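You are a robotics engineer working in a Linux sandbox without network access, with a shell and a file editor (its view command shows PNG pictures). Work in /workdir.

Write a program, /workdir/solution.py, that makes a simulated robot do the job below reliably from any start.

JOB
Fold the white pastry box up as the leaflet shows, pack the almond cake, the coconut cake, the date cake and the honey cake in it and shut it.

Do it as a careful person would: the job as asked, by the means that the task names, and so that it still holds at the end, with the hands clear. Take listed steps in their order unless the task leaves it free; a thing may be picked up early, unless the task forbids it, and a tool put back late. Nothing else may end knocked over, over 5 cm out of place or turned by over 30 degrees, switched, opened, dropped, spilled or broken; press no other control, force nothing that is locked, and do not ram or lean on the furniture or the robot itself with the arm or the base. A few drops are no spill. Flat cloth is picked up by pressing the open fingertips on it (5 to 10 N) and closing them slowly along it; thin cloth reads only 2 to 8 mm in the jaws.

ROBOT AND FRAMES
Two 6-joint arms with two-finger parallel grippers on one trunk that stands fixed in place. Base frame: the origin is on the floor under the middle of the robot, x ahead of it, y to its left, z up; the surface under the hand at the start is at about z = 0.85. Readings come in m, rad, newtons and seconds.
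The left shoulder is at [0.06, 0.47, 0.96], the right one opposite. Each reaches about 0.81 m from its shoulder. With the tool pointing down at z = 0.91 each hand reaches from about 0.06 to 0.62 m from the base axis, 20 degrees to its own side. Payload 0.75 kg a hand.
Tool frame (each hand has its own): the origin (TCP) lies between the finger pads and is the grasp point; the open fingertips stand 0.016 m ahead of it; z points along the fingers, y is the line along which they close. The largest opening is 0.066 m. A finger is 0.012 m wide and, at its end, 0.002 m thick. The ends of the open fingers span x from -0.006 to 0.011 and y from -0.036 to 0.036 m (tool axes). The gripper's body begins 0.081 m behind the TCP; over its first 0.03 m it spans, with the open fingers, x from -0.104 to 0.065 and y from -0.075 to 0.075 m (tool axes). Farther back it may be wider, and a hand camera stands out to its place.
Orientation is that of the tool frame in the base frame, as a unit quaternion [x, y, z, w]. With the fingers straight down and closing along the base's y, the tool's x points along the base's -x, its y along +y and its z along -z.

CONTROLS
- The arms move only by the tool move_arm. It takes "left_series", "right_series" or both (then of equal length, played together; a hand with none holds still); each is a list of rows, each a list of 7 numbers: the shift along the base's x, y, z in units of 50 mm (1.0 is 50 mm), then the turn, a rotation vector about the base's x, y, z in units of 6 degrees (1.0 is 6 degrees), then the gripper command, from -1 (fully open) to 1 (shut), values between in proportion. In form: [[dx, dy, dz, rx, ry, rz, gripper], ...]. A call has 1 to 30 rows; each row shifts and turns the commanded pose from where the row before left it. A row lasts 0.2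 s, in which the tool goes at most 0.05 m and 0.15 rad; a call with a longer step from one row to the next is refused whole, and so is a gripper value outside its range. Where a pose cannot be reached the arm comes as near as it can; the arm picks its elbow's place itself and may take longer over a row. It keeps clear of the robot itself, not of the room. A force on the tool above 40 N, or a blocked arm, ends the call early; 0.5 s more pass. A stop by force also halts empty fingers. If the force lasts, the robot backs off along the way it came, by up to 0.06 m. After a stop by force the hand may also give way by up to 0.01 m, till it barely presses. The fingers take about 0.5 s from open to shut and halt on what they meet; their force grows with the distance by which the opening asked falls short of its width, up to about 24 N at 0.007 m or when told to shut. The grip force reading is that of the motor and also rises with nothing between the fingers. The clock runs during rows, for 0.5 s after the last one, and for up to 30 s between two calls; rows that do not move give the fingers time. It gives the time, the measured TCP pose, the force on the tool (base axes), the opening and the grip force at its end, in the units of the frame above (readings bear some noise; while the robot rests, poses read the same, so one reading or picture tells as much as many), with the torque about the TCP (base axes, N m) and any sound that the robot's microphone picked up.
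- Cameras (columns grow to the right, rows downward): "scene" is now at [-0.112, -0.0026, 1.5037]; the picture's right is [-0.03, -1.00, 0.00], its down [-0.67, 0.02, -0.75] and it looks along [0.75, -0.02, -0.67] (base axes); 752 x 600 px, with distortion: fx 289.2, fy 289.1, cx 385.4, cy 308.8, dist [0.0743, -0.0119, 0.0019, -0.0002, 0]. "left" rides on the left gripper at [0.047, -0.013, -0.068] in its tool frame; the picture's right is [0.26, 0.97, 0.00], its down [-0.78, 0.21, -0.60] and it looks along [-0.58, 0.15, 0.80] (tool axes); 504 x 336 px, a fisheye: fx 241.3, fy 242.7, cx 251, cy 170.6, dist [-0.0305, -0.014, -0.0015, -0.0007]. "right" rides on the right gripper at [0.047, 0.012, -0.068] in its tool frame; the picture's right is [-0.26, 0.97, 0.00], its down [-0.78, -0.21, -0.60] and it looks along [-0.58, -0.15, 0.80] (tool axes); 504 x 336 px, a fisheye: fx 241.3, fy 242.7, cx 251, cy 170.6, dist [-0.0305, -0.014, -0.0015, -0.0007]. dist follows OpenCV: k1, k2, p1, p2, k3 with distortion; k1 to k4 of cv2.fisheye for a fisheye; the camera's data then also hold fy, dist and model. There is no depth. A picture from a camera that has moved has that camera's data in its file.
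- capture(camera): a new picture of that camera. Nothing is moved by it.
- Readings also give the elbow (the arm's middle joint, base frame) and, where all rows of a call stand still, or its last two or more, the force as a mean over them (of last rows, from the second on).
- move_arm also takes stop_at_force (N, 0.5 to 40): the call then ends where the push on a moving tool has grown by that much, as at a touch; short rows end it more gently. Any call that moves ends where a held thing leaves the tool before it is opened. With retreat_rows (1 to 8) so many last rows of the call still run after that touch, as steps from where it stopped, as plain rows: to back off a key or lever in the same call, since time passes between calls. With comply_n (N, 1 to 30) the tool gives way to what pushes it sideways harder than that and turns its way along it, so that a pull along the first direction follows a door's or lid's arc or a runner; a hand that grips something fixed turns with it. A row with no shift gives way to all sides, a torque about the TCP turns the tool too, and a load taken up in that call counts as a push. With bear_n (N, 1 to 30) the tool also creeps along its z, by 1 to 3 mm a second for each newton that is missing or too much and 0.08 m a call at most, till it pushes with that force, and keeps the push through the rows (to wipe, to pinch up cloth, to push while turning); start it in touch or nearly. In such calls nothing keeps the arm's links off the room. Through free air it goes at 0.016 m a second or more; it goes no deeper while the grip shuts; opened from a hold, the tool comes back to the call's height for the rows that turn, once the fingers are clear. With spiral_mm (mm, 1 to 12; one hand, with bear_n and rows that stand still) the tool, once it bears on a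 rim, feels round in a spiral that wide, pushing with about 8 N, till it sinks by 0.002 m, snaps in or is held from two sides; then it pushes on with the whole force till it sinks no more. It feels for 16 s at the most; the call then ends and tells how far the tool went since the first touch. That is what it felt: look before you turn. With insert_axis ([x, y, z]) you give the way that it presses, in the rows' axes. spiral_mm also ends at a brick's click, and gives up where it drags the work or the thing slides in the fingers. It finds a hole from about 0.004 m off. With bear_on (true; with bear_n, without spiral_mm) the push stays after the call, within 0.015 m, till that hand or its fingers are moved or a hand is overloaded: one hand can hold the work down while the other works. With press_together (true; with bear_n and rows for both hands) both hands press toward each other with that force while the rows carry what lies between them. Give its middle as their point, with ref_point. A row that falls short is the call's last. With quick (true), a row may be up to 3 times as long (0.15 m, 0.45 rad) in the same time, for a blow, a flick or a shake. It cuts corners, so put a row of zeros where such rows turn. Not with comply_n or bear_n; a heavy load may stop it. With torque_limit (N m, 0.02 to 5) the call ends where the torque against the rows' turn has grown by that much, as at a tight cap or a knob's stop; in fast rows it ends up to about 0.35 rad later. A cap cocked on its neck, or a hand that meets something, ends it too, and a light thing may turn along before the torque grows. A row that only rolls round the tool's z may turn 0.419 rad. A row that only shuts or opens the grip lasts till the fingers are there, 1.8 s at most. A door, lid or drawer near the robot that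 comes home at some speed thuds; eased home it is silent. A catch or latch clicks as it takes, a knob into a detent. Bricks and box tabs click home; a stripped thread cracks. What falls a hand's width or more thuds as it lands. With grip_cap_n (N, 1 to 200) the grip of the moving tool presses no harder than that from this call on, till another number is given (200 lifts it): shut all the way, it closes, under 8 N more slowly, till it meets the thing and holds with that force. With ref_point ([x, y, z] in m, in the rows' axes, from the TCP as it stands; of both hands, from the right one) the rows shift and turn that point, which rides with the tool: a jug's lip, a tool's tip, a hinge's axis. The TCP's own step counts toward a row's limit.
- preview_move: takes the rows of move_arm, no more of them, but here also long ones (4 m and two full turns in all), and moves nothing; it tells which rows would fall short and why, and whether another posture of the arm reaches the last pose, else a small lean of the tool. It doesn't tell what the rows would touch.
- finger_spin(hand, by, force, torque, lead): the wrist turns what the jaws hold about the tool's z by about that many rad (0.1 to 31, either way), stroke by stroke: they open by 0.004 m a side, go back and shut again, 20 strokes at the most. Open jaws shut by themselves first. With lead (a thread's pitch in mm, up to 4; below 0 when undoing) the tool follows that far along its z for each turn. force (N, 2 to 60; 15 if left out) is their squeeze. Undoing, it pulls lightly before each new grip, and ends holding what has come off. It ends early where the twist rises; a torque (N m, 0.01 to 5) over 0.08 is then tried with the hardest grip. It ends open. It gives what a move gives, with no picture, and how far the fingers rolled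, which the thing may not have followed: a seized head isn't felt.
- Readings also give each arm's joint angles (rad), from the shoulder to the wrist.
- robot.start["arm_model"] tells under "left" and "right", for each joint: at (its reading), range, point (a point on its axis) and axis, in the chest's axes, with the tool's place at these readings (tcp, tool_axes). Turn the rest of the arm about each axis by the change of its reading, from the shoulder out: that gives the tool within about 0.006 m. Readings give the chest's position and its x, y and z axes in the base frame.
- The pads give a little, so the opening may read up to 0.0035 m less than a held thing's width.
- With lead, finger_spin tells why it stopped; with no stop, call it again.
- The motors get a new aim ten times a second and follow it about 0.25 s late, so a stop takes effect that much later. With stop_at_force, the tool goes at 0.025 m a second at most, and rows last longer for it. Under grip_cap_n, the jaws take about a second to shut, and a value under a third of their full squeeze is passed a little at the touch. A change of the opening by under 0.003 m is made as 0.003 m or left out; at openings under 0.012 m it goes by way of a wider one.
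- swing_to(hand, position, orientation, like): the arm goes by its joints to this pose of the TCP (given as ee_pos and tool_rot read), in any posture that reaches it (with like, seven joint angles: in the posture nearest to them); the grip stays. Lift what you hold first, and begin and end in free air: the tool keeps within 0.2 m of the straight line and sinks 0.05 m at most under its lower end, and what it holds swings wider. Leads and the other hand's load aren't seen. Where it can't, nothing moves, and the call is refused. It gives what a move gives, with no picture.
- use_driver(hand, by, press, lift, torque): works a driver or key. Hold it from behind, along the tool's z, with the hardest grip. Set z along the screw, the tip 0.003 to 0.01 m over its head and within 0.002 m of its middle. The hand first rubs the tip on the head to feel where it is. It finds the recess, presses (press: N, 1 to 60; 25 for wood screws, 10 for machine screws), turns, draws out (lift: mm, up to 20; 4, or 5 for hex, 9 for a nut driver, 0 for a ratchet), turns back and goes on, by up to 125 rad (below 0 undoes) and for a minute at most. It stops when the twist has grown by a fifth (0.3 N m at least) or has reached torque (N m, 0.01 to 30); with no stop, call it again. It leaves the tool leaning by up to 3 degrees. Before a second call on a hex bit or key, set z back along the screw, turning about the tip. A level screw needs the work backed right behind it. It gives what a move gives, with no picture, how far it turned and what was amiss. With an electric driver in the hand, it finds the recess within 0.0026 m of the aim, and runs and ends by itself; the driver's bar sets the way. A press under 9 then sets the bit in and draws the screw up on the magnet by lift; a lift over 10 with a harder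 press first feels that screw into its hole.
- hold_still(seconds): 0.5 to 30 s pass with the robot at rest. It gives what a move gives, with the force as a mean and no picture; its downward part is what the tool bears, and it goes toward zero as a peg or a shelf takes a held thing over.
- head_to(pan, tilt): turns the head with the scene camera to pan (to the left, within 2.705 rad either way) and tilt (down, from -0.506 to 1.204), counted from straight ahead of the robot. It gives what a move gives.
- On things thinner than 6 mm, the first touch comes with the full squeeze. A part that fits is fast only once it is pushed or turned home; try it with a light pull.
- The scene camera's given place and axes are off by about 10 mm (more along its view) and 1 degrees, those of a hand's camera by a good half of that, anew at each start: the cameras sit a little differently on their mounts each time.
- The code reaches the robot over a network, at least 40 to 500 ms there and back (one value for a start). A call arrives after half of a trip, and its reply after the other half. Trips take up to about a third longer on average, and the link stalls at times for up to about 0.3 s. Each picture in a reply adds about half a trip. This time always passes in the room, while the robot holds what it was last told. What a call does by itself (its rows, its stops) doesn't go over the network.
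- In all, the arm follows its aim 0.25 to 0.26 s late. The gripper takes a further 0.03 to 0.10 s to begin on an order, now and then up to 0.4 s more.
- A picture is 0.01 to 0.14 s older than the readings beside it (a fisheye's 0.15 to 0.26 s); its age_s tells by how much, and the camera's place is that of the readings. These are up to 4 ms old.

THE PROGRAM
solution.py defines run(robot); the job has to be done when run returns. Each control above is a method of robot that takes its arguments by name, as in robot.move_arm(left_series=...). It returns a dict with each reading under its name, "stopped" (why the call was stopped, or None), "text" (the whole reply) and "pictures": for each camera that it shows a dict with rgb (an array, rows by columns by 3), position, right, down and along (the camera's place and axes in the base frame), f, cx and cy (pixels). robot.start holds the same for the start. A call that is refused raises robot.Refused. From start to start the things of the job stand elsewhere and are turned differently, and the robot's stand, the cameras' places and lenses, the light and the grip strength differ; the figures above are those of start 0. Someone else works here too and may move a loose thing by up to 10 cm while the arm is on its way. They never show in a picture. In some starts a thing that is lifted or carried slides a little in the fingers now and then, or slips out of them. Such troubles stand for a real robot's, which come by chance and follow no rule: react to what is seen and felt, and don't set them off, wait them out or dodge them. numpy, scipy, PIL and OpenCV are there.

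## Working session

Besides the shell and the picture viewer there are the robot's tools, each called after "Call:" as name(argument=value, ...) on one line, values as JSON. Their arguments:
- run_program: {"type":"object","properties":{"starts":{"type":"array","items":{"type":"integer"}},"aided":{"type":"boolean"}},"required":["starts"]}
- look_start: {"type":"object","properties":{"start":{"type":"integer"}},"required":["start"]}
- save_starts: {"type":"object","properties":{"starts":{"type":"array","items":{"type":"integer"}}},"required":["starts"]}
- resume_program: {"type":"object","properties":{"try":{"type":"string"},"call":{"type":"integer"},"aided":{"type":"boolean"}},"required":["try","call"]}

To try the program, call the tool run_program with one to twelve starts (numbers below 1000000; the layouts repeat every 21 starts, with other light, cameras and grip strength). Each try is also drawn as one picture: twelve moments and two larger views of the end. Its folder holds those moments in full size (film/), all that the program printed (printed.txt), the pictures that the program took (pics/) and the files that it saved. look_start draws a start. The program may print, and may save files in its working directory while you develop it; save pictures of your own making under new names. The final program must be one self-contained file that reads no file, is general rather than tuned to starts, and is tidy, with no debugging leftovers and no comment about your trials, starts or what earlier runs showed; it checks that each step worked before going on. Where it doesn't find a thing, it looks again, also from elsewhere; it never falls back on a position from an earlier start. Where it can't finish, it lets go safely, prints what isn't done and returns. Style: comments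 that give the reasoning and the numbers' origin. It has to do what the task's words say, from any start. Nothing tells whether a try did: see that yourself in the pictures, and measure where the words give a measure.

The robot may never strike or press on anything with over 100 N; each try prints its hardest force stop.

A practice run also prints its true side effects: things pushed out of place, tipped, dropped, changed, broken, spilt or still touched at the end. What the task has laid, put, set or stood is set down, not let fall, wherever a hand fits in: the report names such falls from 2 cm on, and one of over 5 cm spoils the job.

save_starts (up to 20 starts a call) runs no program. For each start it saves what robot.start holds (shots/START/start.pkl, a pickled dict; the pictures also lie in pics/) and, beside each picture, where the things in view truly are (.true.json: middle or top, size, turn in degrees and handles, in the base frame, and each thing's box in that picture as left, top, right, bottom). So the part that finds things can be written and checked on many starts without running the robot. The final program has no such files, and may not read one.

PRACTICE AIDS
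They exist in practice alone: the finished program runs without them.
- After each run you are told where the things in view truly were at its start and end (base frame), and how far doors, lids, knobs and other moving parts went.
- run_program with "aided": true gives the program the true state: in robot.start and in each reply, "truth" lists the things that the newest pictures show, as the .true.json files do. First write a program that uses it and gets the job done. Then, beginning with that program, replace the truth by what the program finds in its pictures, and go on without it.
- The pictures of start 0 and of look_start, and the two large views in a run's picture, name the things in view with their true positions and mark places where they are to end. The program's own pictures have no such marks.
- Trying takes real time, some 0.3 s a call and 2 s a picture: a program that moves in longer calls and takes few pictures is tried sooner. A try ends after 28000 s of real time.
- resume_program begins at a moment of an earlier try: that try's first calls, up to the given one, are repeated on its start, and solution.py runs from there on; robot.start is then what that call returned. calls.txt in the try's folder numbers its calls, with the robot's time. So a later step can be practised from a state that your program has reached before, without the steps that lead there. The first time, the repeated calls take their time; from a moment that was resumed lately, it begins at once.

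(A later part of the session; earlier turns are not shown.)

```bash
cd /workdir && cat dev/xh.py
```

```text
L, R = HANDS
def tilted(u, v):
    return unit([np.tan(u * DEG), np.tan(v * DEG), -1])
def ramp(x, xs, ys): return float(np.interp(x, xs, ys))
def cs(a): return np.cos(a * DEG), np.sin(a * DEG)
def up(T, d): return pose(p=d * Z) @ T

def see(H, name, tag="", loud=False):
    ph = H.photo(name); b = H.belief
    if name != "scene" and name not in b.mount:
        b.mount[name], w = fit_mount(ph, b.given_mount[name], H.opening(name), b.rng)
    m = b.see(name, ph)
    if loud: say(H, f"see {name} {tag} match {m:.2f} est {vec(b.x[b.BOX] * (1000, 1000, 1 / DEG))} ")

ALIAS = {"front wall": "front", "wall top": "top", "inner wall": "inner", "back wall": "back", "lid flap": "tuck", "left lid wing": "left wing", "right lid wing": "right wing"}
def cheat(H):
    b = H.belief; t = things(LOG[-1][3]); x = t.get("white pastry box")
    if FAKE: return
    if x: b.assume(b.BOX, [x["centre"][0], x["centre"][1], x["yaw"] * DEG], [0.0005, 0.0005, 0.005])
    for n, v in t.items():
        n = ALIAS.get(n, n)
        if n in FLAPS: b.assume_angle(n, v["now"], 0.7)
FAKE = os.getcwd() == "/tmp"

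class Lab:
    def __init__(s, H): s.H, s.b = H, H.belief
    def at(s, p, z, y): return s.b.box() @ hand_at(p, z, y)
    def F(s, f): return s.b.box()[:3, :3] @ np.array(f, float)
    def expect(s, **angles):
        for n, a in angles.items(): s.b.assume_angle(n.replace("_", " "), a, 4)
        cheat(s.H)
    def deg(s, n): return s.b.angle(n) / DEG
    def begin(s, robot):
        H, b, at = s.H, s.b, s.at
        t = things(robot.start)["white pastry box"]
        b.assume(b.BOX, [t["centre"][0], t["centre"][1], t["yaw"] * DEG], [0.001, 0.001, 0.005])
        b.see("scene", Photo(robot.start["pictures"]["scene"]))
        H.move({L: [at((-0.02, 0.03, 0.09), tilted(0, 0), -X)], R: [at((0.22, -0.05, 0.10), tilted(-20, 0), -X)]}, rest=2); see(H, L); see(H, R)
    def drag(s, goal, n=3):
        H, b, at = s.H, s.b, s.at
        for k in range(n):
            d = np.r_[goal, TABLE] - b.box()[:3, 3]
            if np.linalg.norm(d) < 0.015: break
            if FAKE: b.x[b.BOX][:2] = goal
            d = d * 1.55 * min(1, 0.13 / np.linalg.norm(d))
            T = at((-0.02, 0.06, 0.0028), tilted(10, 10), -X)
            H.move({L: [up(T, 0.02), up(T, 0.007), Step(T, push=(0, 0, -9)), Step(T, push=(0, 0, -9)), Step(pose(p=d) @ T, push=(0, 0, -9)), Step(pose(p=d) @ T, push=(0, 0, -9)), pose(p=d + 0.03 * Z) @ T],
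                    R: [hand_at((0.36, -0.13, 0.95), (0, 0.3, -1), Y)]}, stride=0.025)
            cheat(H); say(H, "dragged")
    def hold(s, h, p, z, N=15, y=-X, side=(0, 0, 0), other=None):
        H = s.H; T = s.at(p, z, y)
        goals = {h: [Step(up(T, 0.06), 0.0), up(T, 0.014), up(T, 0.002), Step(T, push=(0, 0, -N / 2)), Step(T, push=(0, 0, -N))]}
        if other: goals[L if h == R else R] = other
        H.move(goals)
        more = N + np.clip(1.3 * (N - H.force(h)[2]), -5, 12)
        s.firm = {h: [Step(T, push=np.array([0, 0, -more]) + s.F(side))]}; say(H, f"hold {more:.0f}", h)
    def carry(s, h, grip, goal, other=None):
        H, b = s.H, s.b; T = b.box() @ grip
        H.move({h: [Step(up(T, 0.05), 0.035), T, Step(T, 0.0)], **(other or {})}, rest=2, free=False)
        G = pose(turn(goal[2] * DEG * Z), (goal[0], goal[1], TABLE)) @ grip
        H.go(h, up(T, 0.003), up(G, 0.003), G, G, Step(G, 0.035), Step(G, 0.035), up(G, 0.06), free=False)
        b.x[b.BOX] = goal[0], goal[1], goal[2] * DEG; cheat(H); say(H, "carried", h)
    def front(s, h, u=-0.012, N=8, lean=12, split=True, sign=-1):
        H = s.H; r = 0.0955; o = -Y; pad = s.padder((u, -HALF_V), o, sign, lean)
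        def clamp(near, far, push=(0, 0, 0), tilt=None):
            near, far = np.array([u, *near]), np.array([u, *far]); g = unit(far - near) if tilt is None else np.array([0, *cs(tilt)])
            return Step(s.at((near + far) / 2, np.cross(g, X) + np.tan(lean * DEG) * X, -sign * g), np.linalg.norm(far - near), s.F(push))
        def along(p, gap, tilt): return np.array(p) + gap * np.array(cs(tilt))
        scoop(s, h, pad, r, o, (6, 15, 28, 40))
        if not FAKE and things(LOG[-1][3]).get("front wall", {}).get("now", 0) < 15: return False
        H.go(h, *[pad(0.078, a, 35, 0.035, push=1.5 * (Z * cs(a)[0] - o * cs(a)[1])) for a in (52, 64, 76, 90)]); say(H, "88", h); H.trim(h)
        def over(psi, gap, tilt):
            c, sn = cs(psi); p = (-0.0755 + 0.032 * sn, 0.0475 + 0.032 * c)
            return clamp(p, along(p, gap, tilt), 3 * c * Y - 7 * sn * Z, tilt)
        H.go(h, over(20, 0.035, 35), over(40, 0.035, 35), over(58, 0.035, 35)); say(H, "58", h); H.trim(h)
        H.go(h, over(75, 0.035, 32), over(98, 0.035, 30), rest=8); say(H, "98", h); H.arm[h].bias = np.zeros(3)
        def wide(p, tilt, push=(0, 0, 0)): return clamp(p, along(p, OPEN, tilt), push, tilt)
        def roof(front, top, inner, rho=0.034): return apply(front_pose(s, front, top, inner), (u, ROLL_V[1] - rho, -0.0014))[1:]
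        def face(front, r): return (-HALF_V - r * cs(front)[0] - 0.0014 * cs(front)[1], 0.0014 + r * cs(front)[1] - 0.0014 * cs(front)[0])
        back = [clamp(p, along(p, g, t), tilt=t) for p, g, t in (((-0.05, 0.066), 0.04, 35), ((-0.066, 0.077), 0.05, 38), ((-0.095, 0.074), 0.06, 42))]
        H.go(h, *back, wide((-0.118, 0.058), 46), wide((-0.122, 0.028), 50), wide(face(25, 0.034), 50), free=False); say(H, "released", h)
        H.go(h, *[wide(face(a, 0.031), ramp(a, (40, 80), (50, 58)), 3.5 * (Z * cs(a)[0] + Y * cs(a)[1])) for a in (45, 60, 75, 91)], rest=1); say(H, "wall up", h); H.trim(h, (1, 1, 1))
        def fold(psi):
            top = min(psi - 8, 97)
            near = np.array(face(91, ramp(psi, (50, 85), (0.031, 0.014)))) - (ramp(psi, (50, 65, 100, 120), (0, 0.002, 0.002, 0)), 0)
            return clamp(near, roof(91, top, psi - top, ramp(psi, (35, 70, 135), (0.043, 0.035, 0.033))),
                         ramp(psi, (45, 65, 110, 140, 170), (3.5, 0, 0, 4, 5)) * Y - ramp(psi, (45, 70, 100, 135, 170), (0, 4, 7, 7, 5)) * Z)
        H.go(h, *map(fold, (36, 45, 54, 63, 72, 81, 90, 100)), rest=1); say(H, "100", h); H.trim(h, (1, 0, 1))
        pinch = clamp((-0.071, 0.013), (-0.071, 0.013), 4 * Y - 2 * Z, tilt=-5)
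        H.go(h, *map(fold, (108, 116, 124, 132, 140, 148, 156)), pinch, rest=5, free=False); say(H, "pinched", h); H.arm[h].bias = np.zeros(3)
        if FAKE or things(LOG[-1][3])["inner wall"]["now"] < 75:
            H.go(h, Step(pinch.T, 0.0, s.F(10 * Y)), rest=3, free=False); say(H, "pushed in", h)
            H.go(h, Step(pinch.T, 0.0, s.F(-6 * Y)), rest=3, free=False); say(H, "pulled out", h)
            H.go(h, Step(pinch.T, 0.0, s.F(8 * Z)), rest=3, free=False); say(H, "pulled up", h)
            H.go(h, Step(pinch.T, 0.0, s.F(-12 * Z)), rest=3, free=False); say(H, "pushed down", h)
        return True
    def padder(s, c, o, sign, lean=0):
        c = np.array([c[0], c[1], CARD / 2])
        def pad(rad, a, tilt, gap=0.04, lift=0.0, push=(0, 0, 0)):
            (ca, sa), (ct, st), (cl, sl) = cs(a), cs(tilt), cs(lean)
            low = o * ct - Z * st; z = -o * st - Z * ct; z = z * cl + np.cross(Z, o) * sl
            p = c + rad * (o * ca + Z * sa) + ramp(a, (0, 60), (0.001, 0.002)) * (o * sa - Z * ca) + Z * (lift + 0.0048 * abs(sl))
            return Step(s.at(p - low * gap / 2, z, sign * low), gap, s.F(push))
        return pad
    def fold(s, h, name, c, o, r, peak, N, sign, lean=0, end_tilt=35, split=False, last=5, over=None):
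        H = s.H; pad = s.padder(c, o, sign, lean)
        H.move({h: [pad(r + 0.007, 0, 10, lift=0.03), pad(r + 0.007, 0, 10, lift=0.006)], **s.firm}); s.firm = {}
        rows = [pad(r + 0.006, 0, 10, push=-6 * Z), pad(r + 0.006, 0, 10, push=-6 * Z), pad(r + 0.002, 0, 10, push=-5 * Z - 3 * o),
                pad(r, 0, 10, push=-5 * Z - 0.6 * N * o), pad(r, 0, 10, push=-4 * Z - N * o), pad(r, 0, 10, push=-N * o)]
        def step(a):
            ca, sa = cs(a)
            push = -ramp(a, (40, 70), (N, 0)) * (o * ca + Z * sa) + ramp(a, (0, 16, 70, peak), (0, 5, 4, last)) * (Z * ca - o * sa)
            return pad(r - ramp(a, (40, 70), (0, 0.012)), a, ramp(a, (30, 100), (10, end_tilt)), ramp(a, (60, 120), (0.04, 0.028)), push=push)
        arc = [5, 12, 20, 30, 40, 50, 60, 70] + list(np.linspace(70, peak, int((peak - 70) / 14) + 2)[1:])
        if split:
            H.go(h, *rows, *map(step, arc[:4])); say(H, "30", h); rows, arc = [], arc[4:]
            H.go(h, *map(step, arc[:4])); say(H, "70", h); arc = arc[4:]
        H.go(h, *rows, *map(step, arc), rest=1, stride=0.05, swing=0.15); say(H, f"{name} peak", h)
        def down(a, N): return pad(0.035, a, end_tilt, 0.028, push=N * (Z * cs(a)[0] - o * cs(a)[1]))
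        def reached():
            p = apply(inverse(s.b.box()) @ H.tool(h), TIP + sign * Y * H.opening(h) / 2) - (*c, CARD / 2)
            return np.arctan2(p[2] - 0.0014, p @ o) / DEG
        if over and (FAKE or things(LOG[-1][3]).get(name, {}).get("now", 99) > 60):
            H.go(h, down(150, 8), down(over + 3, 12), rest=1, free=False); say(H, f"reached {reached():.0f}", h)
            for N in (16, 20, 24):
                if reached() > over - 1.5 or H.go(h, down(over + 8, N), rest=1, free=False): break
                say(H, f"reached {reached():.0f}", h)
            H.go(h, down(150, 0), down(125, 0), pad(0.04, 100, 35, 0.028), pad(0.07, 80, 35, 0.028), free=False); say(H, "rest"); return
        H.go(h, pad(r, (peak + 80) / 2, end_tilt, 0.028), pad(r + 0.025, 70, end_tilt, 0.028), free=False); say(H, "rest")
    def square(s, h, which):
        sg = 1 if which == "right" else -1; pad = s.padder((sg * HALF_U, 0), sg * X, -sg)
        s.H.go(h, pad(0.075, 62, 25, 0.0), pad(0.036, 55, 25, 0.0), pad(0.035, 80, 25, 0.0), pad(0.035, 92, 25, 0.0, push=-5 * sg * X), rest=2, free=False); say(s.H, "squared", h)
        s.H.go(h, pad(0.036, 65, 25, 0.0), pad(0.075, 70, 25, 0.0), free=False); say(s.H, "rest")
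    def ear(s, h, which, end, start_tilt=30, end_tilt=12, lean=0):
        H, b = s.H, s.b; sg = 1 if which == "right" else -1; e = 1 if end == "back" else -1
        P = panel_poses(b.angles())[which + " side"]
        def hand(p, gap, tilt, centred=False):
            ct, st = cs(tilt); inward = -sg * X * ct + Z * st
            return Step(s.at(apply(P, p) - inward * gap / 2, -sg * X * st - Z * ct + np.tan(lean * DEG) * Y, sg * inward), gap)
        def f(a, lift=0.0):
            r = ramp(a, (30, 90), (0.044, 0.04)); ca, sa = cs(a)
            return hand([sg * (HALF_U + ramp(a, (30, 110), (0.018, 0.024)) + lift), e * (EAR_V + r * ca), r * sa], ramp(a, (10, 65), (0.0, 0.055)), ramp(a, (30, 100), (start_tilt, end_tilt)))
        shut = hand([sg * (HALF_U + 0.024), e * (EAR_V - 0.03), 0.002], 0, end_tilt)
        a0 = min(-25, s.deg(f"{which} {end} ear") - 24)
        H.go(h, f(a0, 0.055), f(a0), *map(f, (*np.arange(a0 + 20, 0, 20), 12, 30, 48, 66, 84, 105, 130)), Step(blend(f(130).T, shut.T, 0.5), 0.03), shut, free=False, rest=2); say(H, "squeezed", h)
        H.go(h, Step(shut.T, 0.04), f(130), f(100, 0.01), f(80, 0.055), free=False); say(H, "ear done")
    def roll(s, h, u=-0.012, tilt=38, end_tilt=-5, sign=-1):
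        H = s.H; pad = s.padder((u, -HALF_V), -Y, sign, 12)
        def clamp(near, far, push=(0, 0, 0), gap=None):
            near, far = np.array([u, *near]), np.array([u, *far]); g = unit(far - near)
            return Step(s.at((near + far) / 2, np.cross(g, X) + 0.21 * X, -sign * g), np.linalg.norm(far - near) if gap is None else gap, s.F(push))
        H.go(h, pad(0.064, 0, tilt, OPEN, lift=0.06), pad(0.064, 0, tilt, OPEN, lift=0.008), pad(0.058, 0, tilt, OPEN, lift=0.002),
             pad(0.049, 0, tilt, OPEN, lift=0.002, push=6 * Y),
             *[pad(ramp(a, (0, 20, 60), (0.049, 0.045, 0.031)), a, tilt, OPEN, push=ramp(a, (20, 50), (6, 0)) * Y + 4 * (Z * cs(a)[0] + Y * cs(a)[1])) for a in (8, 18, 30, 45, 60, 75, 90)], rest=1)
        say(H, "front up", h)
        v = -HALF_V - 0.0015; keep = 4 * Y
        H.go(h, clamp((v, 0.031), (-0.041, 0.062), keep), clamp((v, 0.031), (-0.036, 0.048), keep), clamp((v, 0.030), (-0.037, 0.034), keep - 4 * Z), rest=1); say(H, "top over", h)
        H.go(h, clamp((v, 0.023), (-0.043, 0.023), keep - 4 * Z), clamp((v, 0.017), (-0.053, 0.016), keep / 2 - 4 * Z), rest=1); say(H, "inner down", h)
        H.go(h, clamp((v, 0.014), (-0.066, 0.014 + 0.012 * np.tan(end_tilt * DEG)), gap=0.0), rest=3, free=False); say(H, "pinched", h)


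def front_pose(s, front, top, inner):
    q = s.b.angles()
    q[:3] = np.array([front, top, inner]) * DEG
    return panel_poses(q)["inner"]

def flick(s, h, pad, r, o, N, top=35):
    H = s.H
    H.move({h: [pad(r + 0.008, 0, 10, lift=0.03), pad(r + 0.008, 0, 10, lift=0.006)], **s.firm}); s.firm = {}
    H.go(h, pad(r + 0.007, 0, 10, push=-5 * Z), pad(r + 0.007, 0, 10, push=-10 * Z), rest=1); say(H, "down", h)
    H.go(h, pad(r + 0.002, 0, 10, push=-9 * Z - 4 * o), pad(r, 0, 10, push=-8 * Z - 0.7 * N * o), pad(r, 0, 10, push=-6 * Z - N * o), rest=1); say(H, "edge", h)
    def step(a):
        ca, sa = cs(a)
        return pad(r - ramp(a, (10, 35), (0, 0.003)), a, 10, push=-N * (o * ca + Z * sa) + ramp(a, (0, 8), (0, 2.5)) * (Z * ca - o * sa))
    H.go(h, *map(step, [0, 3, 7, 12] + list(np.arange(18, top + 1, 7)))); say(H, "lifted", h)
    H.go(h, pad(r + 0.015, top, 15), pad(r + 0.012, 10, 30, 0.03), free=False); say(H, "set")

def scoop(s, h, pad, r, o, arc):
    s.H.go(h, pad(r + 0.012, 0, 38, 0.03, lift=0.008), pad(r + 0.008, 0, 38, 0.03, lift=0.003), pad(r - 0.008, 0, 38, 0.03, lift=0.003, push=-2 * o)); say(s.H, "under", h)
    s.H.go(h, *[pad(r - ramp(a, (0, 25), (0.014, 0.022)), a, 38, 0.03, push=2.5 * (Z * cs(a)[0] - o * cs(a)[1])) for a in arc]); say(s.H, "scooped", h)

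def precrease(s, h, u=-0.012, lean=10, peak=105, sign=-1, away=None):
    H = s.H; r = 0.0955; o = -Y; pad = s.padder((u, -HALF_V), o, sign, lean)
    def fork(front, top, inner, gap=0.0, rho=0.009, push=(0, 0, 0), lead=0):
        P = front_pose(s, front, top, inner); Q = front_pose(s, front, top, inner + lead)[:3, :3]
        return Step(s.at(apply(P, (u, ROLL_V[1] - rho, 0)), Q @ Y + np.tan(lean * DEG) * X, -sign * Q @ Z), gap, s.F(push))
    scoop(s, h, pad, r, o, (6, 15, 28, 40))
    if not FAKE and things(LOG[-1][3]).get("front wall", {}).get("now", 0) < 15: return False
    H.go(h, pad(0.062, 45, 35, 0.03, push=3 * Z), fork(42, 7, 7, 0.015), fork(42, 7, 7), fork(42, 7, 7), free=False); say(H, "forked", h)
    path = [fork(ramp(t, (0, 0.7), (42, 3)), 7 + 5 * t, 7 + (peak - 7) * t, push=-4.5 * Z * min(1, 2 * t), lead=6 * min(1, 3 * t)) for t in np.linspace(0.125, 1, 8)]
    H.move({h: path, **(away or {})}, rest=1, free=False); say(H, "bent", h)
    rest = 0.585 * (peak - 13)
    H.go(h, fork(5, 6, (peak + rest) / 2), fork(12, 0, rest), fork(12, 0, rest, 0.025), fork(12, 0, rest, 0.03, 0.065), free=False); s.expect(front=12, top=0, inner=rest); say(H, "let go", h)
    return True

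def roll(s, h, u=-0.012, lean=10, sign=-1, tilt=38, wall=90):
    H = s.H; pad = s.padder((u, -HALF_V), -Y, sign, lean)
    def clamp(near, far, push=(0, 0, 0), tilt=None):
        near, far = np.array([u, *near]), np.array([u, *far]); g = unit(far - near) if tilt is None else np.array([0, *cs(tilt)])
        return Step(s.at((near + far) / 2, np.cross(g, X) + np.tan(lean * DEG) * X, -sign * g), np.linalg.norm(far - near), s.F(push))
    def roof(front, top, inner, rho=0.034): return apply(front_pose(s, front, top, inner), (u, ROLL_V[1] - rho, -0.0014))[1:]
    def face(front, r): return (-HALF_V - r * cs(front)[0] - 0.0014 * cs(front)[1], 0.0014 + r * cs(front)[1] - 0.0014 * cs(front)[0])
    iw = s.deg("inner")
    H.move({h: [pad(0.085, 0, tilt, OPEN, lift=0.03), pad(0.07, 0, tilt, OPEN, lift=0.003), pad(0.056, 0, tilt, OPEN, lift=0.002),
         pad(0.047, 0, tilt, OPEN, lift=0.002, push=2 * Y),
         *[pad(ramp(a, (0, 20, 60), (0.047, 0.042, 0.031)), a, ramp(a, (20, 75), (tilt, 56)), OPEN, push=4 * (Z * cs(a)[0] + Y * cs(a)[1])) for a in (10, 20, 32, 45, 60, 75, wall)]], **s.firm}, rest=1); s.firm = {}
    say(H, "front up", h); H.trim(h, (1, 1, 1))
    def fold(psi):
        top = ramp(psi, (55, 120, 152, 175), (8, 25, 27, 60))
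        near = np.array(face(91, ramp(psi, (60, 100), (0.031, 0.018)))) - (ramp(psi, (60, 75, 105, 125), (0, 0.001, 0.001, 0)), 0)
        return clamp(near, roof(91, top, psi - top, ramp(psi, (50, 80, 135), (0.04, 0.035, 0.035))),
                     ramp(psi, (60, 90, 110, 140, 170), (3.5, 1, 1, 4, 5)) * Y - ramp(psi, (65, 100, 135, 170), (0, 5, 6, 3)) * Z)
    H.go(h, *map(fold, (55, 66, 77, 88, 99, 110)), rest=1); say(H, "110", h); H.trim(h, (1, 0, 1))
    pinch = clamp((-0.072, 0.016), (-0.072, 0.016), 4 * Y, tilt=-3)
    H.go(h, *map(fold, (118, 126, 134, 142, 150, 158, 166)), pinch, rest=5, free=False); say(H, "pinched", h); H.arm[h].bias = np.zeros(3)
    if "click" not in H.reply["text"]:
        H.go(h, Step(pinch.T, 0.0, s.F(4 * Y - 14 * Z)), rest=3, free=False); say(H, "pushed down", h)
        H.go(h, clamp((-0.072, 0.016), (-0.072, 0.016), 4 * Y - 8 * Z, tilt=-12), rest=3, free=False); say(H, "tilted", h)
```

```bash
cd /workdir && cat dev/xl.py dev/x12.py dev/x13.py; cat dev/mk.sh dev/dry.sh dev/o.sh; cat dev/clear.py
```

```text
def flap(s, h, name, c, o, r, peak, N, sign, lean=0, end_tilt=35, hold=(16, 20)):
    H = s.H; pad = s.padder(c, o, sign, lean)
    H.move({h: [pad(r + 0.008, 0, 10, lift=0.03), pad(r + 0.008, 0, 10, lift=0.006)], **s.firm}); s.firm = {}
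    H.go(h, pad(r + 0.007, 0, 10, push=-5 * Z), pad(r + 0.007, 0, 10, push=-10 * Z), rest=1); say(H, "down", h)
    H.go(h, pad(r + 0.002, 0, 10, push=-9 * Z - 4 * o), pad(r, 0, 10, push=-8 * Z - 0.7 * N * o), pad(r, 0, 10, push=-6 * Z - N * o), rest=1); say(H, "edge", h)
    def step(a):
        ca, sa = cs(a)
        push = -ramp(a, (35, 65), (N, 0)) * (o * ca + Z * sa) + ramp(a, (0, 16, 70, 130), (0, 4, 4, 5)) * (Z * ca - o * sa)
        return pad(r - ramp(a, (40, 70), (0, 0.01)), a, ramp(a, (30, 100), (10, end_tilt)), ramp(a, (60, 120), (0.04, 0.028)), push=push)
    H.go(h, *map(step, (0, 5, 12, 20, 30, 40, 50, 60, 70)), stride=0.05, swing=0.15); say(H, "70", h)
    if not FAKE and things(LOG[-1][3]).get(name, {}).get("now", 99) < 30:
        H.go(h, pad(r + 0.02, 60, 20, 0.04), free=False); return False
    H.go(h, *map(step, np.linspace(70, min(peak, 132), 6)[1:]), rest=1, stride=0.05, swing=0.15); say(H, f"{name} peak", h)
    def down(a, N): return pad(r - 0.01, a, end_tilt, 0.028, push=N * (Z * cs(a)[0] - o * cs(a)[1]))
    if peak > 140:
        H.go(h, down(150, 8), down(peak + 3, 12), rest=1, free=False); say(H, "over", h)
        for N in hold: H.go(h, down(peak + 8, N), rest=1, free=False); say(H, f"over {N}", h)
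        H.go(h, down(150, 0), down(125, 0), pad(r - 0.005, 100, end_tilt, 0.028), pad(r + 0.025, 80, end_tilt, 0.028), free=False)
    else: H.go(h, pad(r - 0.005, (peak + 70) / 2, end_tilt, 0.028), pad(r + 0.02, 60, end_tilt, 0.028), free=False)
    say(H, "rest"); return True

def move_tray(s, goal, other=None, u=-0.01):
    H, b, at = s.H, s.b, s.at
    T = at((u, -0.073, 0.02), -Z, Y)
    H.move({L: [Step(up(T, 0.06), 0.035), T, Step(T, 0.0)], **(other or {})}, rest=2, free=False)
    G = pose(turn(goal[2] * DEG * Z), (goal[0], goal[1], TABLE)) @ inverse(b.box()) @ T
    H.go(L, up(T, 0.004), up(G, 0.004), G, G, Step(G, 0.035), Step(G, 0.035), up(G, 0.06), free=False)
    b.x[b.BOX] = goal[0], goal[1], goal[2] * DEG; cheat(H); say(H, "carried", L)

def work(robot):
    H, _ = restore(robot, "/workdir/runs/038_start63/tray.pkl"); s = Lab(H); b, at = s.b, s.at; s.firm = {}; LOG.append((0, "start", {}, robot.start))
    H.go(R, at((0.2, -0.05, 0.1), tilted(-30, 0), -X))
    move_tray(s, (0.272, 0.11, -88))
    H.move({R: [Step(at((0.13, 0.18, 0.04), tilted(-15, 15), -X), 0.04)], L: [at((-0.05, 0.1, 0.09), tilted(15, 0), -X)]}, rest=2); cheat(H); see(H, R, loud=True); see(H, L)
    s.hold(L, (-0.026, 0.19, 0.0035), tilted(21, 0), 22, side=(4, 0, 0))
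    for k in range(2):
        if flap(s, R, "right lid wing", (LID_U, 0.19), X, 0.0374, 168, 14 + 3 * k, -1, lean=15): break
    else: return
    s.expect(right_wing=90)
    H.move({L: [up(H.aim(L), 0.03), Step(at((-0.12, 0.18, 0.04), tilted(10, 0), -X), 0.04)]}, rest=2); cheat(H); see(H, L)
    s.hold(R, (0.02, 0.185, 0.004), tilted(-30, 22), 22, side=(-4, 0, 0))
    for k in range(2):
        if flap(s, L, "left lid wing", (-LID_U, 0.2), -X, 0.0374, 168, 15 + 3 * k, 1): break
    else: return
    s.expect(left_wing=90)
    H.go(L, Step(at((-0.04, 0.28, 0.07), tilted(28, 5), Y), 0.04), rest=2); cheat(H); see(H, L)
    save(H, "wings")
    for k in range(2):
        if flap(s, L, "lid flap", (-0.025, TUCK_V), Y, 0.037, 130, 15 + 3 * k, 1, lean=-25, end_tilt=10): break
    else: return
    s.expect(tuck=70)
    H.move({R: [up(H.aim(R), 0.07), at((0.06, 0.03, 0.08), tilted(-27, 0), -X)], L: [Step(at((-0.083, 0.2, 0.08), -Z, -X), 0.04)]}, rest=2); cheat(H); see(H, L, loud=True); H.photo("scene")
    save(H, "flaps")

def tray(s, H, variant):
    b, at = s.b, s.at
    over = (160, 160, 165, 165, 155, 155, 160, 160)[variant]
    s.drag((0.408, 0.115))
    H.move({L: [at((-0.13, -0.02, 0.04), tilted(10, 0), -X)], R: [at((0.08, 0, 0.06), tilted(-30, 0), -X)]}, rest=2); see(H, L); see(H, R)
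    s.hold(R, (0.02, 0.0, 0.004), tilted(-30, 12), 26, side=(-5, 0, 0))
    for k in range(2):
        s.fold(L, "left side", (-HALF_U, 0), -X, WALL, 132, 18 + 3 * k, 1, over=over); s.expect(left_side=88, left_front_ear=-36, left_back_ear=-36)
        if s.deg("left side") > 20: break
    else: return
    H.move({R: [up(H.aim(R), 0.04), Step(at((0.14, -0.02, 0.04), tilted(-15, 0), -X), 0.04)], L: [at((-0.09, 0.0, 0.08), tilted(20, 0), -X)]}, rest=2); cheat(H); see(H, R)
    s.hold(L, (-0.026, 0.0, 0.0035), tilted(22, 0), 26, side=(5, 0, 0))
    for k in range(2):
        s.fold(R, "right side", (HALF_U, 0), X, WALL, 132, 18 + 3 * k, -1, over=over); s.expect(right_side=88, right_front_ear=-36, right_back_ear=-36)
        if s.deg("right side") > 20: break
    else: return
    save(H, "sides")
    s.ear(R, "right", "front", end_tilt=12, lean=8); s.expect(right_front_ear=85)
    s.ear(R, "right", "back", end_tilt=15, lean=20); s.expect(right_back_ear=85)
    if variant != 6: s.square(R, "right")
    H.move({R: [Step(at((0.10, 0.03, 0.09), tilted(-25, 0), -X), 0.0)], L: [up(H.aim(L), 0.06), at((-0.11, 0.06, 0.09), tilted(25, 0), -X)]})
    s.hold(R, (0.024, 0.035, 0.0035), tilted(-28, 12), 20)
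    s.ear(L, "left", "back"); s.expect(left_back_ear=85)
    s.ear(L, "left", "front"); s.expect(left_front_ear=85)
    if variant != 6: s.square(L, "left")
    H.move({L: [Step(at((-0.10, -0.13, 0.08), tilted(10, 10), -X), 0.04), at((-0.03, -0.15, 0.07), tilted(10, 10), Y)], **s.firm}, rest=2); cheat(H); see(H, L, loud=True); H.photo("scene")
    save(H, "ears")
    if variant in (1, 3, 5):
        if not s.front(L, u=-0.04, lean=17): return
    else:
        if not precrease(s, L, u=-0.03, peak=125 if variant == 7 else 105, away={R: [up(H.aim(R), 0.06), at((0.10, 0.05, 0.09), tilted(-30, 0), -X)]}): return
        s.hold(R, (0.024, 0.048, 0.0035), tilted(-28, 12), 18)
        roll(s, L, u=-0.04, lean=17)
    pinch = H.aim(L); H.photo(R)
    H.go(L, Step(pinch, 0.035), Step(pinch, 0.035), up(pinch, 0.06), rest=2, free=False); s.expect(front=90, top=90, inner=90, left_side=90, right_side=90); see(H, L, loud=True); H.photo("scene")
    save(H, "tray")
    return s.deg("inner") > 70 and s.deg("front") > 75


def work(robot):
    H = Hands(robot); variant = start_number() // 21
    s = Lab(H); s.begin(robot)
    if tray(s, H, variant): lid(s, H, variant)

def work(robot):
    H, _ = restore(robot, "/workdir/runs/037_start63/tray.pkl"); s = Lab(H); b, at = s.b, s.at; s.firm = {}; LOG.append((0, "start", {}, robot.start))
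    b.x[b.BOX] = 0.425, 0.111, -93 * DEG
    T = {L: at((-0.05, -0.0695, 0.05), tilted(28, 0), -X), R: at((0.05, -0.0695, 0.05), tilted(-28, 0), -X)}
    H.move({R: [Step(pose(p=s.F((0.05, 0, 0.02))) @ H.aim(R), 0.0), pose(p=s.F((0.04, 0, 0.04))) @ T[R]], L: [pose(p=s.F((-0.02, 0, 0.04))) @ T[L]]}, rest=2); cheat(H); see(H, L, loud=True); see(H, R, loud=True); cheat(H)
    T = {L: at((-0.05, -0.0695, 0.05), tilted(28, 0), -X), R: at((0.05, -0.0695, 0.05), tilted(-28, 0), -X)}
    H.move({h: [up(T[h], 0.006)] for h in HANDS}, rest=2); say(H, "above", L); say(H, "above", R)
    for N in (10, 20, 30, 38, 44):
        H.move({h: [Step(T[h], 0.0, -N * Z)] for h in HANDS}, rest=3, free=False); say(H, f"{N}", L); say(H, f"{N}", R)
        if "click" in H.reply["text"] or H.reply["stopped"]: break
    H.move({h: [T[h], up(T[h], 0.05)] for h in HANDS}, rest=3, free=False); say(H, "free", L); H.photo(L); H.photo(R); H.photo("scene")
    save(H, "tray")
#!/bin/bash
cd /workdir; cat dev/p[0-4]_*.py dev/dbg.py "$@" > solution.py; python3 -m py_compile solution.py; date
#!/bin/bash
# dry.sh layout start...
l=$1; shift
for k in "$@"; do START=$k python3 /workdir/dev/fake.py $l 2>&1 | grep -v '^ *[~^]*$' | grep -v "^  File.*\(fake\|in move\|in go\|in joints\|in run\)" | cut -c1-170 | tail -${N:-22}; done
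#!/bin/bash
# o.sh run : short form of out.txt
cut -c1-220 /workdir/runs/$1/out.txt | sed -E 's/ gf [0-9.]+//; s/ (lbe|rbe|lfe|rfe|ls|rs)=(89|9[0-2])//g'
"""Design-time clearance model of the hands."""
import numpy as np
from scipy.spatial import cKDTree
def loft(sections, step=0.005):
    pts=[]
    for (z0,*a),(z1,*b) in zip(sections,sections[1:]):
        for t in np.linspace(0,1,max(2,int(abs(z1-z0)/step)+1)):
            x0,x1,y0,y1=np.array(a)*(1-t)+np.array(b)*t; z=z0+(z1-z0)*t
            xs=np.linspace(x0,x1,max(2,int((x1-x0)/step)+1)); ys=np.linspace(y0,y1,max(2,int((y1-y0)/step)+1))
            for i,x in enumerate(xs):
                for j,y in enumerate(ys):
                    if t in(0,1) or i in(0,len(xs)-1) or j in(0,len(ys)-1): pts.append((x,y,z))
    return np.array(pts)
def block(x0,x1,y,z0,z1): return loft([(z0,x0,x1,-y,y),(z1,x0,x1,-y,y)],0.008)
FINGER=loft([(0.016,-0.001,0.0086,-0.0004,0.0019),(-0.03,-0.017,0.018,0.004,0.0213),(-0.081,-0.025,0.025,0.004,0.04)],0.004)
PARTS=[('bar',block(-0.037,0.037,0.075,-0.108,-0.081)),('eye',block(0.035,0.065,0.024,-0.095,-0.068)),('d405',block(-0.104,-0.06,0.022,-0.15,-0.103)),('mount',block(-0.06,-0.02,0.02,-0.165,-0.115)),('motor',block(-0.028,0.028,0.028,-0.25,-0.108))]
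BODY=np.vstack([p for n,p in PARTS]); LABEL=['finger']*(2*len(FINGER))+sum([[n]*len(p) for n,p in PARTS],[])
def cloud(T,gap):
    f=FINGER+(0,gap/2,0)
    return np.vstack([f,f*(1,-1,1),BODY])@T[:3,:3].T+T[:3,3]
def between(A,ga,B,gb):
    d,i=cKDTree(cloud(A,ga)).query(cloud(B,gb),distance_upper_bound=0.08); j=d.argmin()
    return (d[j],LABEL[i[j]],LABEL[j]) if d[j]<1 else (1,'','')
```

```bash
cd /workdir && ls runs | tail -30 | tr '\n' ' '; echo; dev/o.sh 039_start63; cat dev/fake.py dev/pics.py dev/lib.py; ls runs/039_start63 runs/039_start63/pics runs/039_start63/film
```

```text
017_start0 018_start0 019_start0 020_start0 020_start105 020_start126 020_start147 020_start21 020_start42 020_start63 020_start84 021_start63 022_start63 023_start63 024_start63 025_start63 026_start63 027_start63 028_start63 029_start63 030_start63 031_start63 032_start63 033_start63 034_start63 035_start63 036_start63 037_start63 038_start63 039_start63 
[92 t=217] carried tip -16.6,-74.1,77.9 off -1.9,-0.0,-2.1 F -1,0,-3 op 35.0 box 273,104,-89 fw=89 iw=90 wt=89 
[94 t=222] see right  match 0.89 est 273.0,104.1,-88.9  box 273,104,-89 
[96 t=226] hold 28 tip -28.3,190.1,2.3 off -2.3,0.1,-1.2 F 2,4,17 op 0.0 box 273,104,-89 
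[98 t=229] down tip 108.5,186.3,2.3 off 1.2,-3.7,-2.8 F -3,2,11 op 40.5 box 273,104,-89 
[99 t=231] edge tip 99.0,185.6,2.5 off -1.3,-4.4,-2.6 F 17,-4,0 op 43.0 box 273,104,-89 
[100 t=234] 70 tip 65.5,182.4,34.8 off -11.0,-7.6,-0.8 F -8,7,-1 op 37.3 box 274,104,-88 
[103 t=239] down tip 109.0,189.1,2.2 off 1.7,-0.9,-2.9 F -2,2,9 op 40.1 box 274,104,-88 
[104 t=241] edge tip 98.1,187.0,3.8 off -2.2,-3.0,-1.3 F 25,-8,-1 op 43.3 box 274,104,-88 rlw=2 
[105 t=244] 70 tip 65.9,182.1,32.1 off -10.6,-7.9,-3.4 F -10,8,-2 op 37.9 box 275,103,-88 rlw=4 
"""Dry run: an ideal robot without physics, to catch crashes, reach errors and hands that meet.
usage: [START=k] [FROM=runs/dir:call] [SET='left side=73,...'] [BOX=x,y,yaw] fake.py [layout]"""
import sys,runpy,pickle,json,copy,os,numpy as np
from scipy.spatial.transform import Rotation as Rot
sys.path.insert(0,'/workdir/dev'); import clear
class Fake:
    class Refused(Exception): pass
    def __init__(s,n):
        s.start=pickle.load(open(f'/workdir/shots/{n}/start.pkl','rb')); s.start['truth']=json.load(open(f'/workdir/shots/{n}/pics/000_scene.true.json'))['things']
        s.first=s.start; s.n=0
        s.g=runpy.run_path('/workdir/solution.py'); s.ch={h:s.g['Chain'](s.start['arm_model'][h],np.array(s.start['chest position'])) for h in('left','right')}
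        if os.environ.get('FROM'):
            d,c=os.environ['FROM'].split(':'); log=pickle.load(open(f'/workdir/{d}/log.pkl','rb')); r=dict(s.start); s.n=int(c)
            for k,a,kw,x in log:
                if k<=int(c): r.update(x)
            s.start=r
        s.r=dict(s.start); s.cmd={}
        for h in s.ch:
            q=np.array(s.r[h+'_joint angles'])[[0,1,3,4,5,6]]; s.cmd[h]=s.ch[h].forward(q+s.ch[h].sag(q))[0]
            s.r[h+'_ft_force']=s.r[h+'_mean force']=[0,0,20]
    def move_arm(s,**kw):
        s.r=dict(s.r); s.n+=1; tracks={}; lim={}
        for h in('left','right'):
            rows=kw.get(h+'_series') or []
            assert len(rows)<=30
            p=s.cmd[h][:3,3]; R=Rot.from_matrix(s.cmd[h][:3,:3]); q=np.array(s.r[h+'_joint angles'])[[0,1,3,4,5,6]]
            tracks[h]=[(s.g['read_pose'](s.r,h),s.r[h+'_opening'])]
            if not rows: continue
            m=9; q5=9; jump=0
            for r in rows:
                assert np.linalg.norm(r[:3])<=1 and np.linalg.norm(r[3:6])*np.radians(6)<=.15 and -1<=r[6]<=1,r
                p=p+np.array(r[:3])*.05; R=Rot.from_rotvec(np.radians(6)*np.array(r[3:6]))*R; q0=q; s.cmd[h]=s.g['pose'](R.as_matrix(),p); q,e=s.ch[h].solve(s.cmd[h],q); q=q-s.ch[h].sag(q); T=s.ch[h].forward(q)[0]
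                tracks[h].append((T,(1-r[6])*.033)); m=min(m,np.abs(q[:,None]-s.ch[h].range).min()); q5=min(q5,abs(q[4])); jump=max(jump,np.abs(q-q0).max())
            lim[h]=(m,q5,jump)
            s.r[h+'_ee_pos']=list(T[:3,3]); s.r[h+'_tool_rot']=list(Rot.from_matrix(T[:3,:3]).as_quat()); s.r[h+'_joint angles']=list(np.insert(q,2,0)); s.r[h+'_opening']=(1-rows[-1][6])*.033; n=len(rows)
        warn=''.join(f' {h} limit {np.degrees(m):.0f} q5 {np.degrees(q5):.0f} jump {np.degrees(j):.0f}' for h,(m,q5,j) in lim.items() if m<.1 or q5<.2 or j>.45)
        if warn: print('call',s.n,warn)
        s.r['truth']=copy.deepcopy(s.r['truth'])
        for t in s.r['truth']:
            if os.environ.get('BOX') and s.r['time']>8 and t['name']=='white pastry box': x,y,a=map(float,os.environ['BOX'].split(',')); t['centre']=[x,y,.851]; t['yaw']=a
            for item in filter(None,os.environ.get('SET','').split(',')):
                k,v=item.split('=')
                if t['name'].endswith(k) and 'now' in t: t['now']=float(v)
        s.r['time']+=n*.2+.8; s.r['text']=''
        return s.r
    def capture(s,camera):
        r=dict(s.r); p=dict(s.first['pictures'][camera]); s.n+=1
        if camera!='scene':
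            g=s.g; C=g['read_pose'](r,camera)@g['inverse'](g['read_pose'](s.first,camera))@g['given_pose'](p); p['position']=C[:3,3]; p['right'],p['down'],p['along']=C[:3,:3].T
        p['rgb']=p['rgb']*0+128
        return {'pictures':{camera:p},'text':'','stopped':None,'truth':r['truth']}
    def hold_still(s,seconds): s.n+=1; s.r['time']+=seconds; return s.r
    def preview_move(s,**k): s.n+=1; return s.r
    def head_to(s,**k): s.n+=1; return s.r
if __name__=='__main__':
    os.chdir('/tmp'); sys.path.insert(0,'/workdir'); 
    f=Fake(int(sys.argv[1]) if len(sys.argv)>1 else 0); runpy.run_path('/workdir/solution.py')['run'](f); print('end: call',f.n,'time',round(f.r['time']))
import sys,glob,cv2,numpy as np
# usage: pics.py cols scale run:idx[,idx][:x0,y0,x1,y1] ...   (idx = k-th picture taken by the program, or a file stem)
cols,scale=int(sys.argv[1]),float(sys.argv[2]); ims=[]
for a in sys.argv[3:]:
    p=a.split(':'); d=glob.glob(f'/workdir/runs/{p[0]}')[0]
    fs=[f for f in sorted(glob.glob(d+'/pics/*.png')) if '/000_' not in f]
    for i in p[1].split(','):
        if i[0]=='f': f=sorted(glob.glob(d+'/film/*.png'))[int(i[1:])]
        else: f=fs[int(i)] if i.lstrip('-').isdigit() else f'{d}/pics/{i}.png'
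        im=cv2.imread(f)
        if len(p)>2: x0,y0,x1,y1=map(int,p[2].split(',')); im=im[y0:y1,x0:x1]
        im=cv2.resize(im,None,fx=scale,fy=scale,interpolation=cv2.INTER_CUBIC)
        cv2.putText(im,p[0][-7:]+' '+i+' '+f.split('/')[-1][:-4],(4,14),0,0.5,(0,255,0),1); ims.append(im)
h=max(i.shape[0] for i in ims); w=max(i.shape[1] for i in ims)
ims=[cv2.copyMakeBorder(i,0,h-i.shape[0],0,w-i.shape[1],0) for i in ims]
while len(ims)%cols: ims.append(ims[0]*0)
cv2.imwrite('/workdir/v/a.png',np.vstack([np.hstack(ims[i:i+cols]) for i in range(0,len(ims),cols)]))
import glob,json,pickle
for f in sorted(glob.glob('/workdir/dev/p[0-9]*_*.py')):
    exec(compile(open(f).read(),f,'exec'))
np.set_printoptions(precision=2,suppress=True,linewidth=200)
def load(path):
    p=json.load(open(path.replace('.png','.json')))
    p['rgb']=cv2.imread(path)[:,:,::-1].copy()
    return p
def draw(pic,camera,angles,scale=2,match=None):
    ph=Photo(pic); idx,px,n,J=ph.marks(camera,angles)
    im=cv2.resize(pic['rgb'][:,:,::-1],None,fx=scale,fy=scale,interpolation=cv2.INTER_CUBIC)
    for i,p in zip(idx,px): cv2.circle(im,tuple(int(round(v)) for v in (p+0.5)*scale-0.5),1,(0,0,255) if MARK_KIND[i]==CUT else (255,0,0),-1)
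    return im
def sheet(ims,cols,name='/workdir/v/a.png'):
    h=max(i.shape[0] for i in ims); w=max(i.shape[1] for i in ims)
    ims=[cv2.copyMakeBorder(i,0,h-i.shape[0],0,w-i.shape[1],0) for i in ims]
    while len(ims)%cols: ims.append(ims[0]*0)
    cv2.imwrite(name,np.vstack([np.hstack(ims[i:i+cols]) for i in range(0,len(ims),cols)]))
def true_box(things):
    t={th['name']:th for th in things}; b=t['white pastry box']
    return pose(turn(Z*b['yaw']*DEG),[b['centre'][0],b['centre'][1],TABLE])
runs/039_start63:
calls.txt
film
film.png
log.pkl
out.txt
pics
printed.txt
solution.py
start.pkl

runs/039_start63/film:
00_186s.png
01_197s.png
02_197s.png
03_205s.png
04_205s.png
05_217s.png
06_217s.png
07_231s.png
08_231s.png
09_244s.png
10_244s.png
11_246s.png

runs/039_start63/pics:
124_scene.json
124_scene.png
130_right.json
130_right.png
131_left.json
131_left.png
```

View /workdir/start0/pics/000_scene.png

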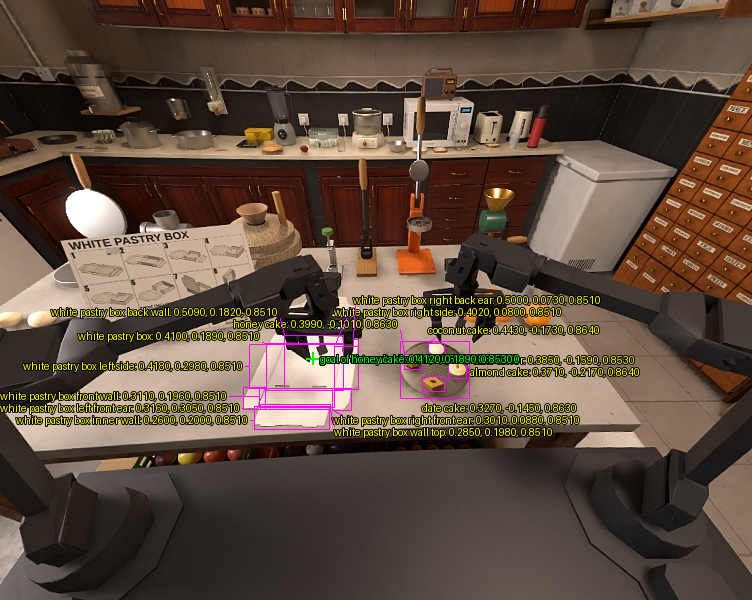

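```bash
cd /workdir && python3 dev/pics.py 2 1.3 039_start63:130_right,131_left,f7,f9 && cat dev/leaf.py; ls v
```

```text
import sys; sys.path.insert(0,'/workdir/dev')
from cam import *
def look(f,uv,half,n=480):
    p=load(f); uv=[503-uv[0],335-uv[1]]
    d=ray(p,[uv])[0]; ex=np.cross(d,[0,0,1]); ex/=np.linalg.norm(ex); ey=np.cross(d,ex)
    o=np.array(p['position'])+d-half*ex-half*ey*0.8
    im=plane_view(p,o,ex,ey,2*half,2*half*0.8,2*half/n*0.9999)[:int(n*.8),:n,::-1].astype(np.float32)
    lo,hi=np.percentile(im,[1,99]); return np.clip((im-lo)/(hi-lo)*255,0,255).astype(np.uint8)
D='runs/003_start0/pics/'
L=[look(D+'020_left.png',(250,182),.2),look(D+'022_left.png',(233,178),.2),look(D+'015_left.png',(299,257),.2),look(D+'013_left.png',(281,258),.2),look(D+'020_left.png',(241,256),.23),look(D+'022_left.png',(220,252),.23),look(D+'022_left.png',(320,258),.2),look(D+'025_left.png',(287,261),.2),look(D+'027_left.png',(116,232),.24)]
cv2.imwrite('v/a.png',np.vstack([np.hstack(L[i:i+3]) for i in range(0,9,3)]))
a.png
b.png
leaf.png
m0.png
m12.png
m18.png
m6.png
top13.png
top3.png
top4.png
top8.png
```

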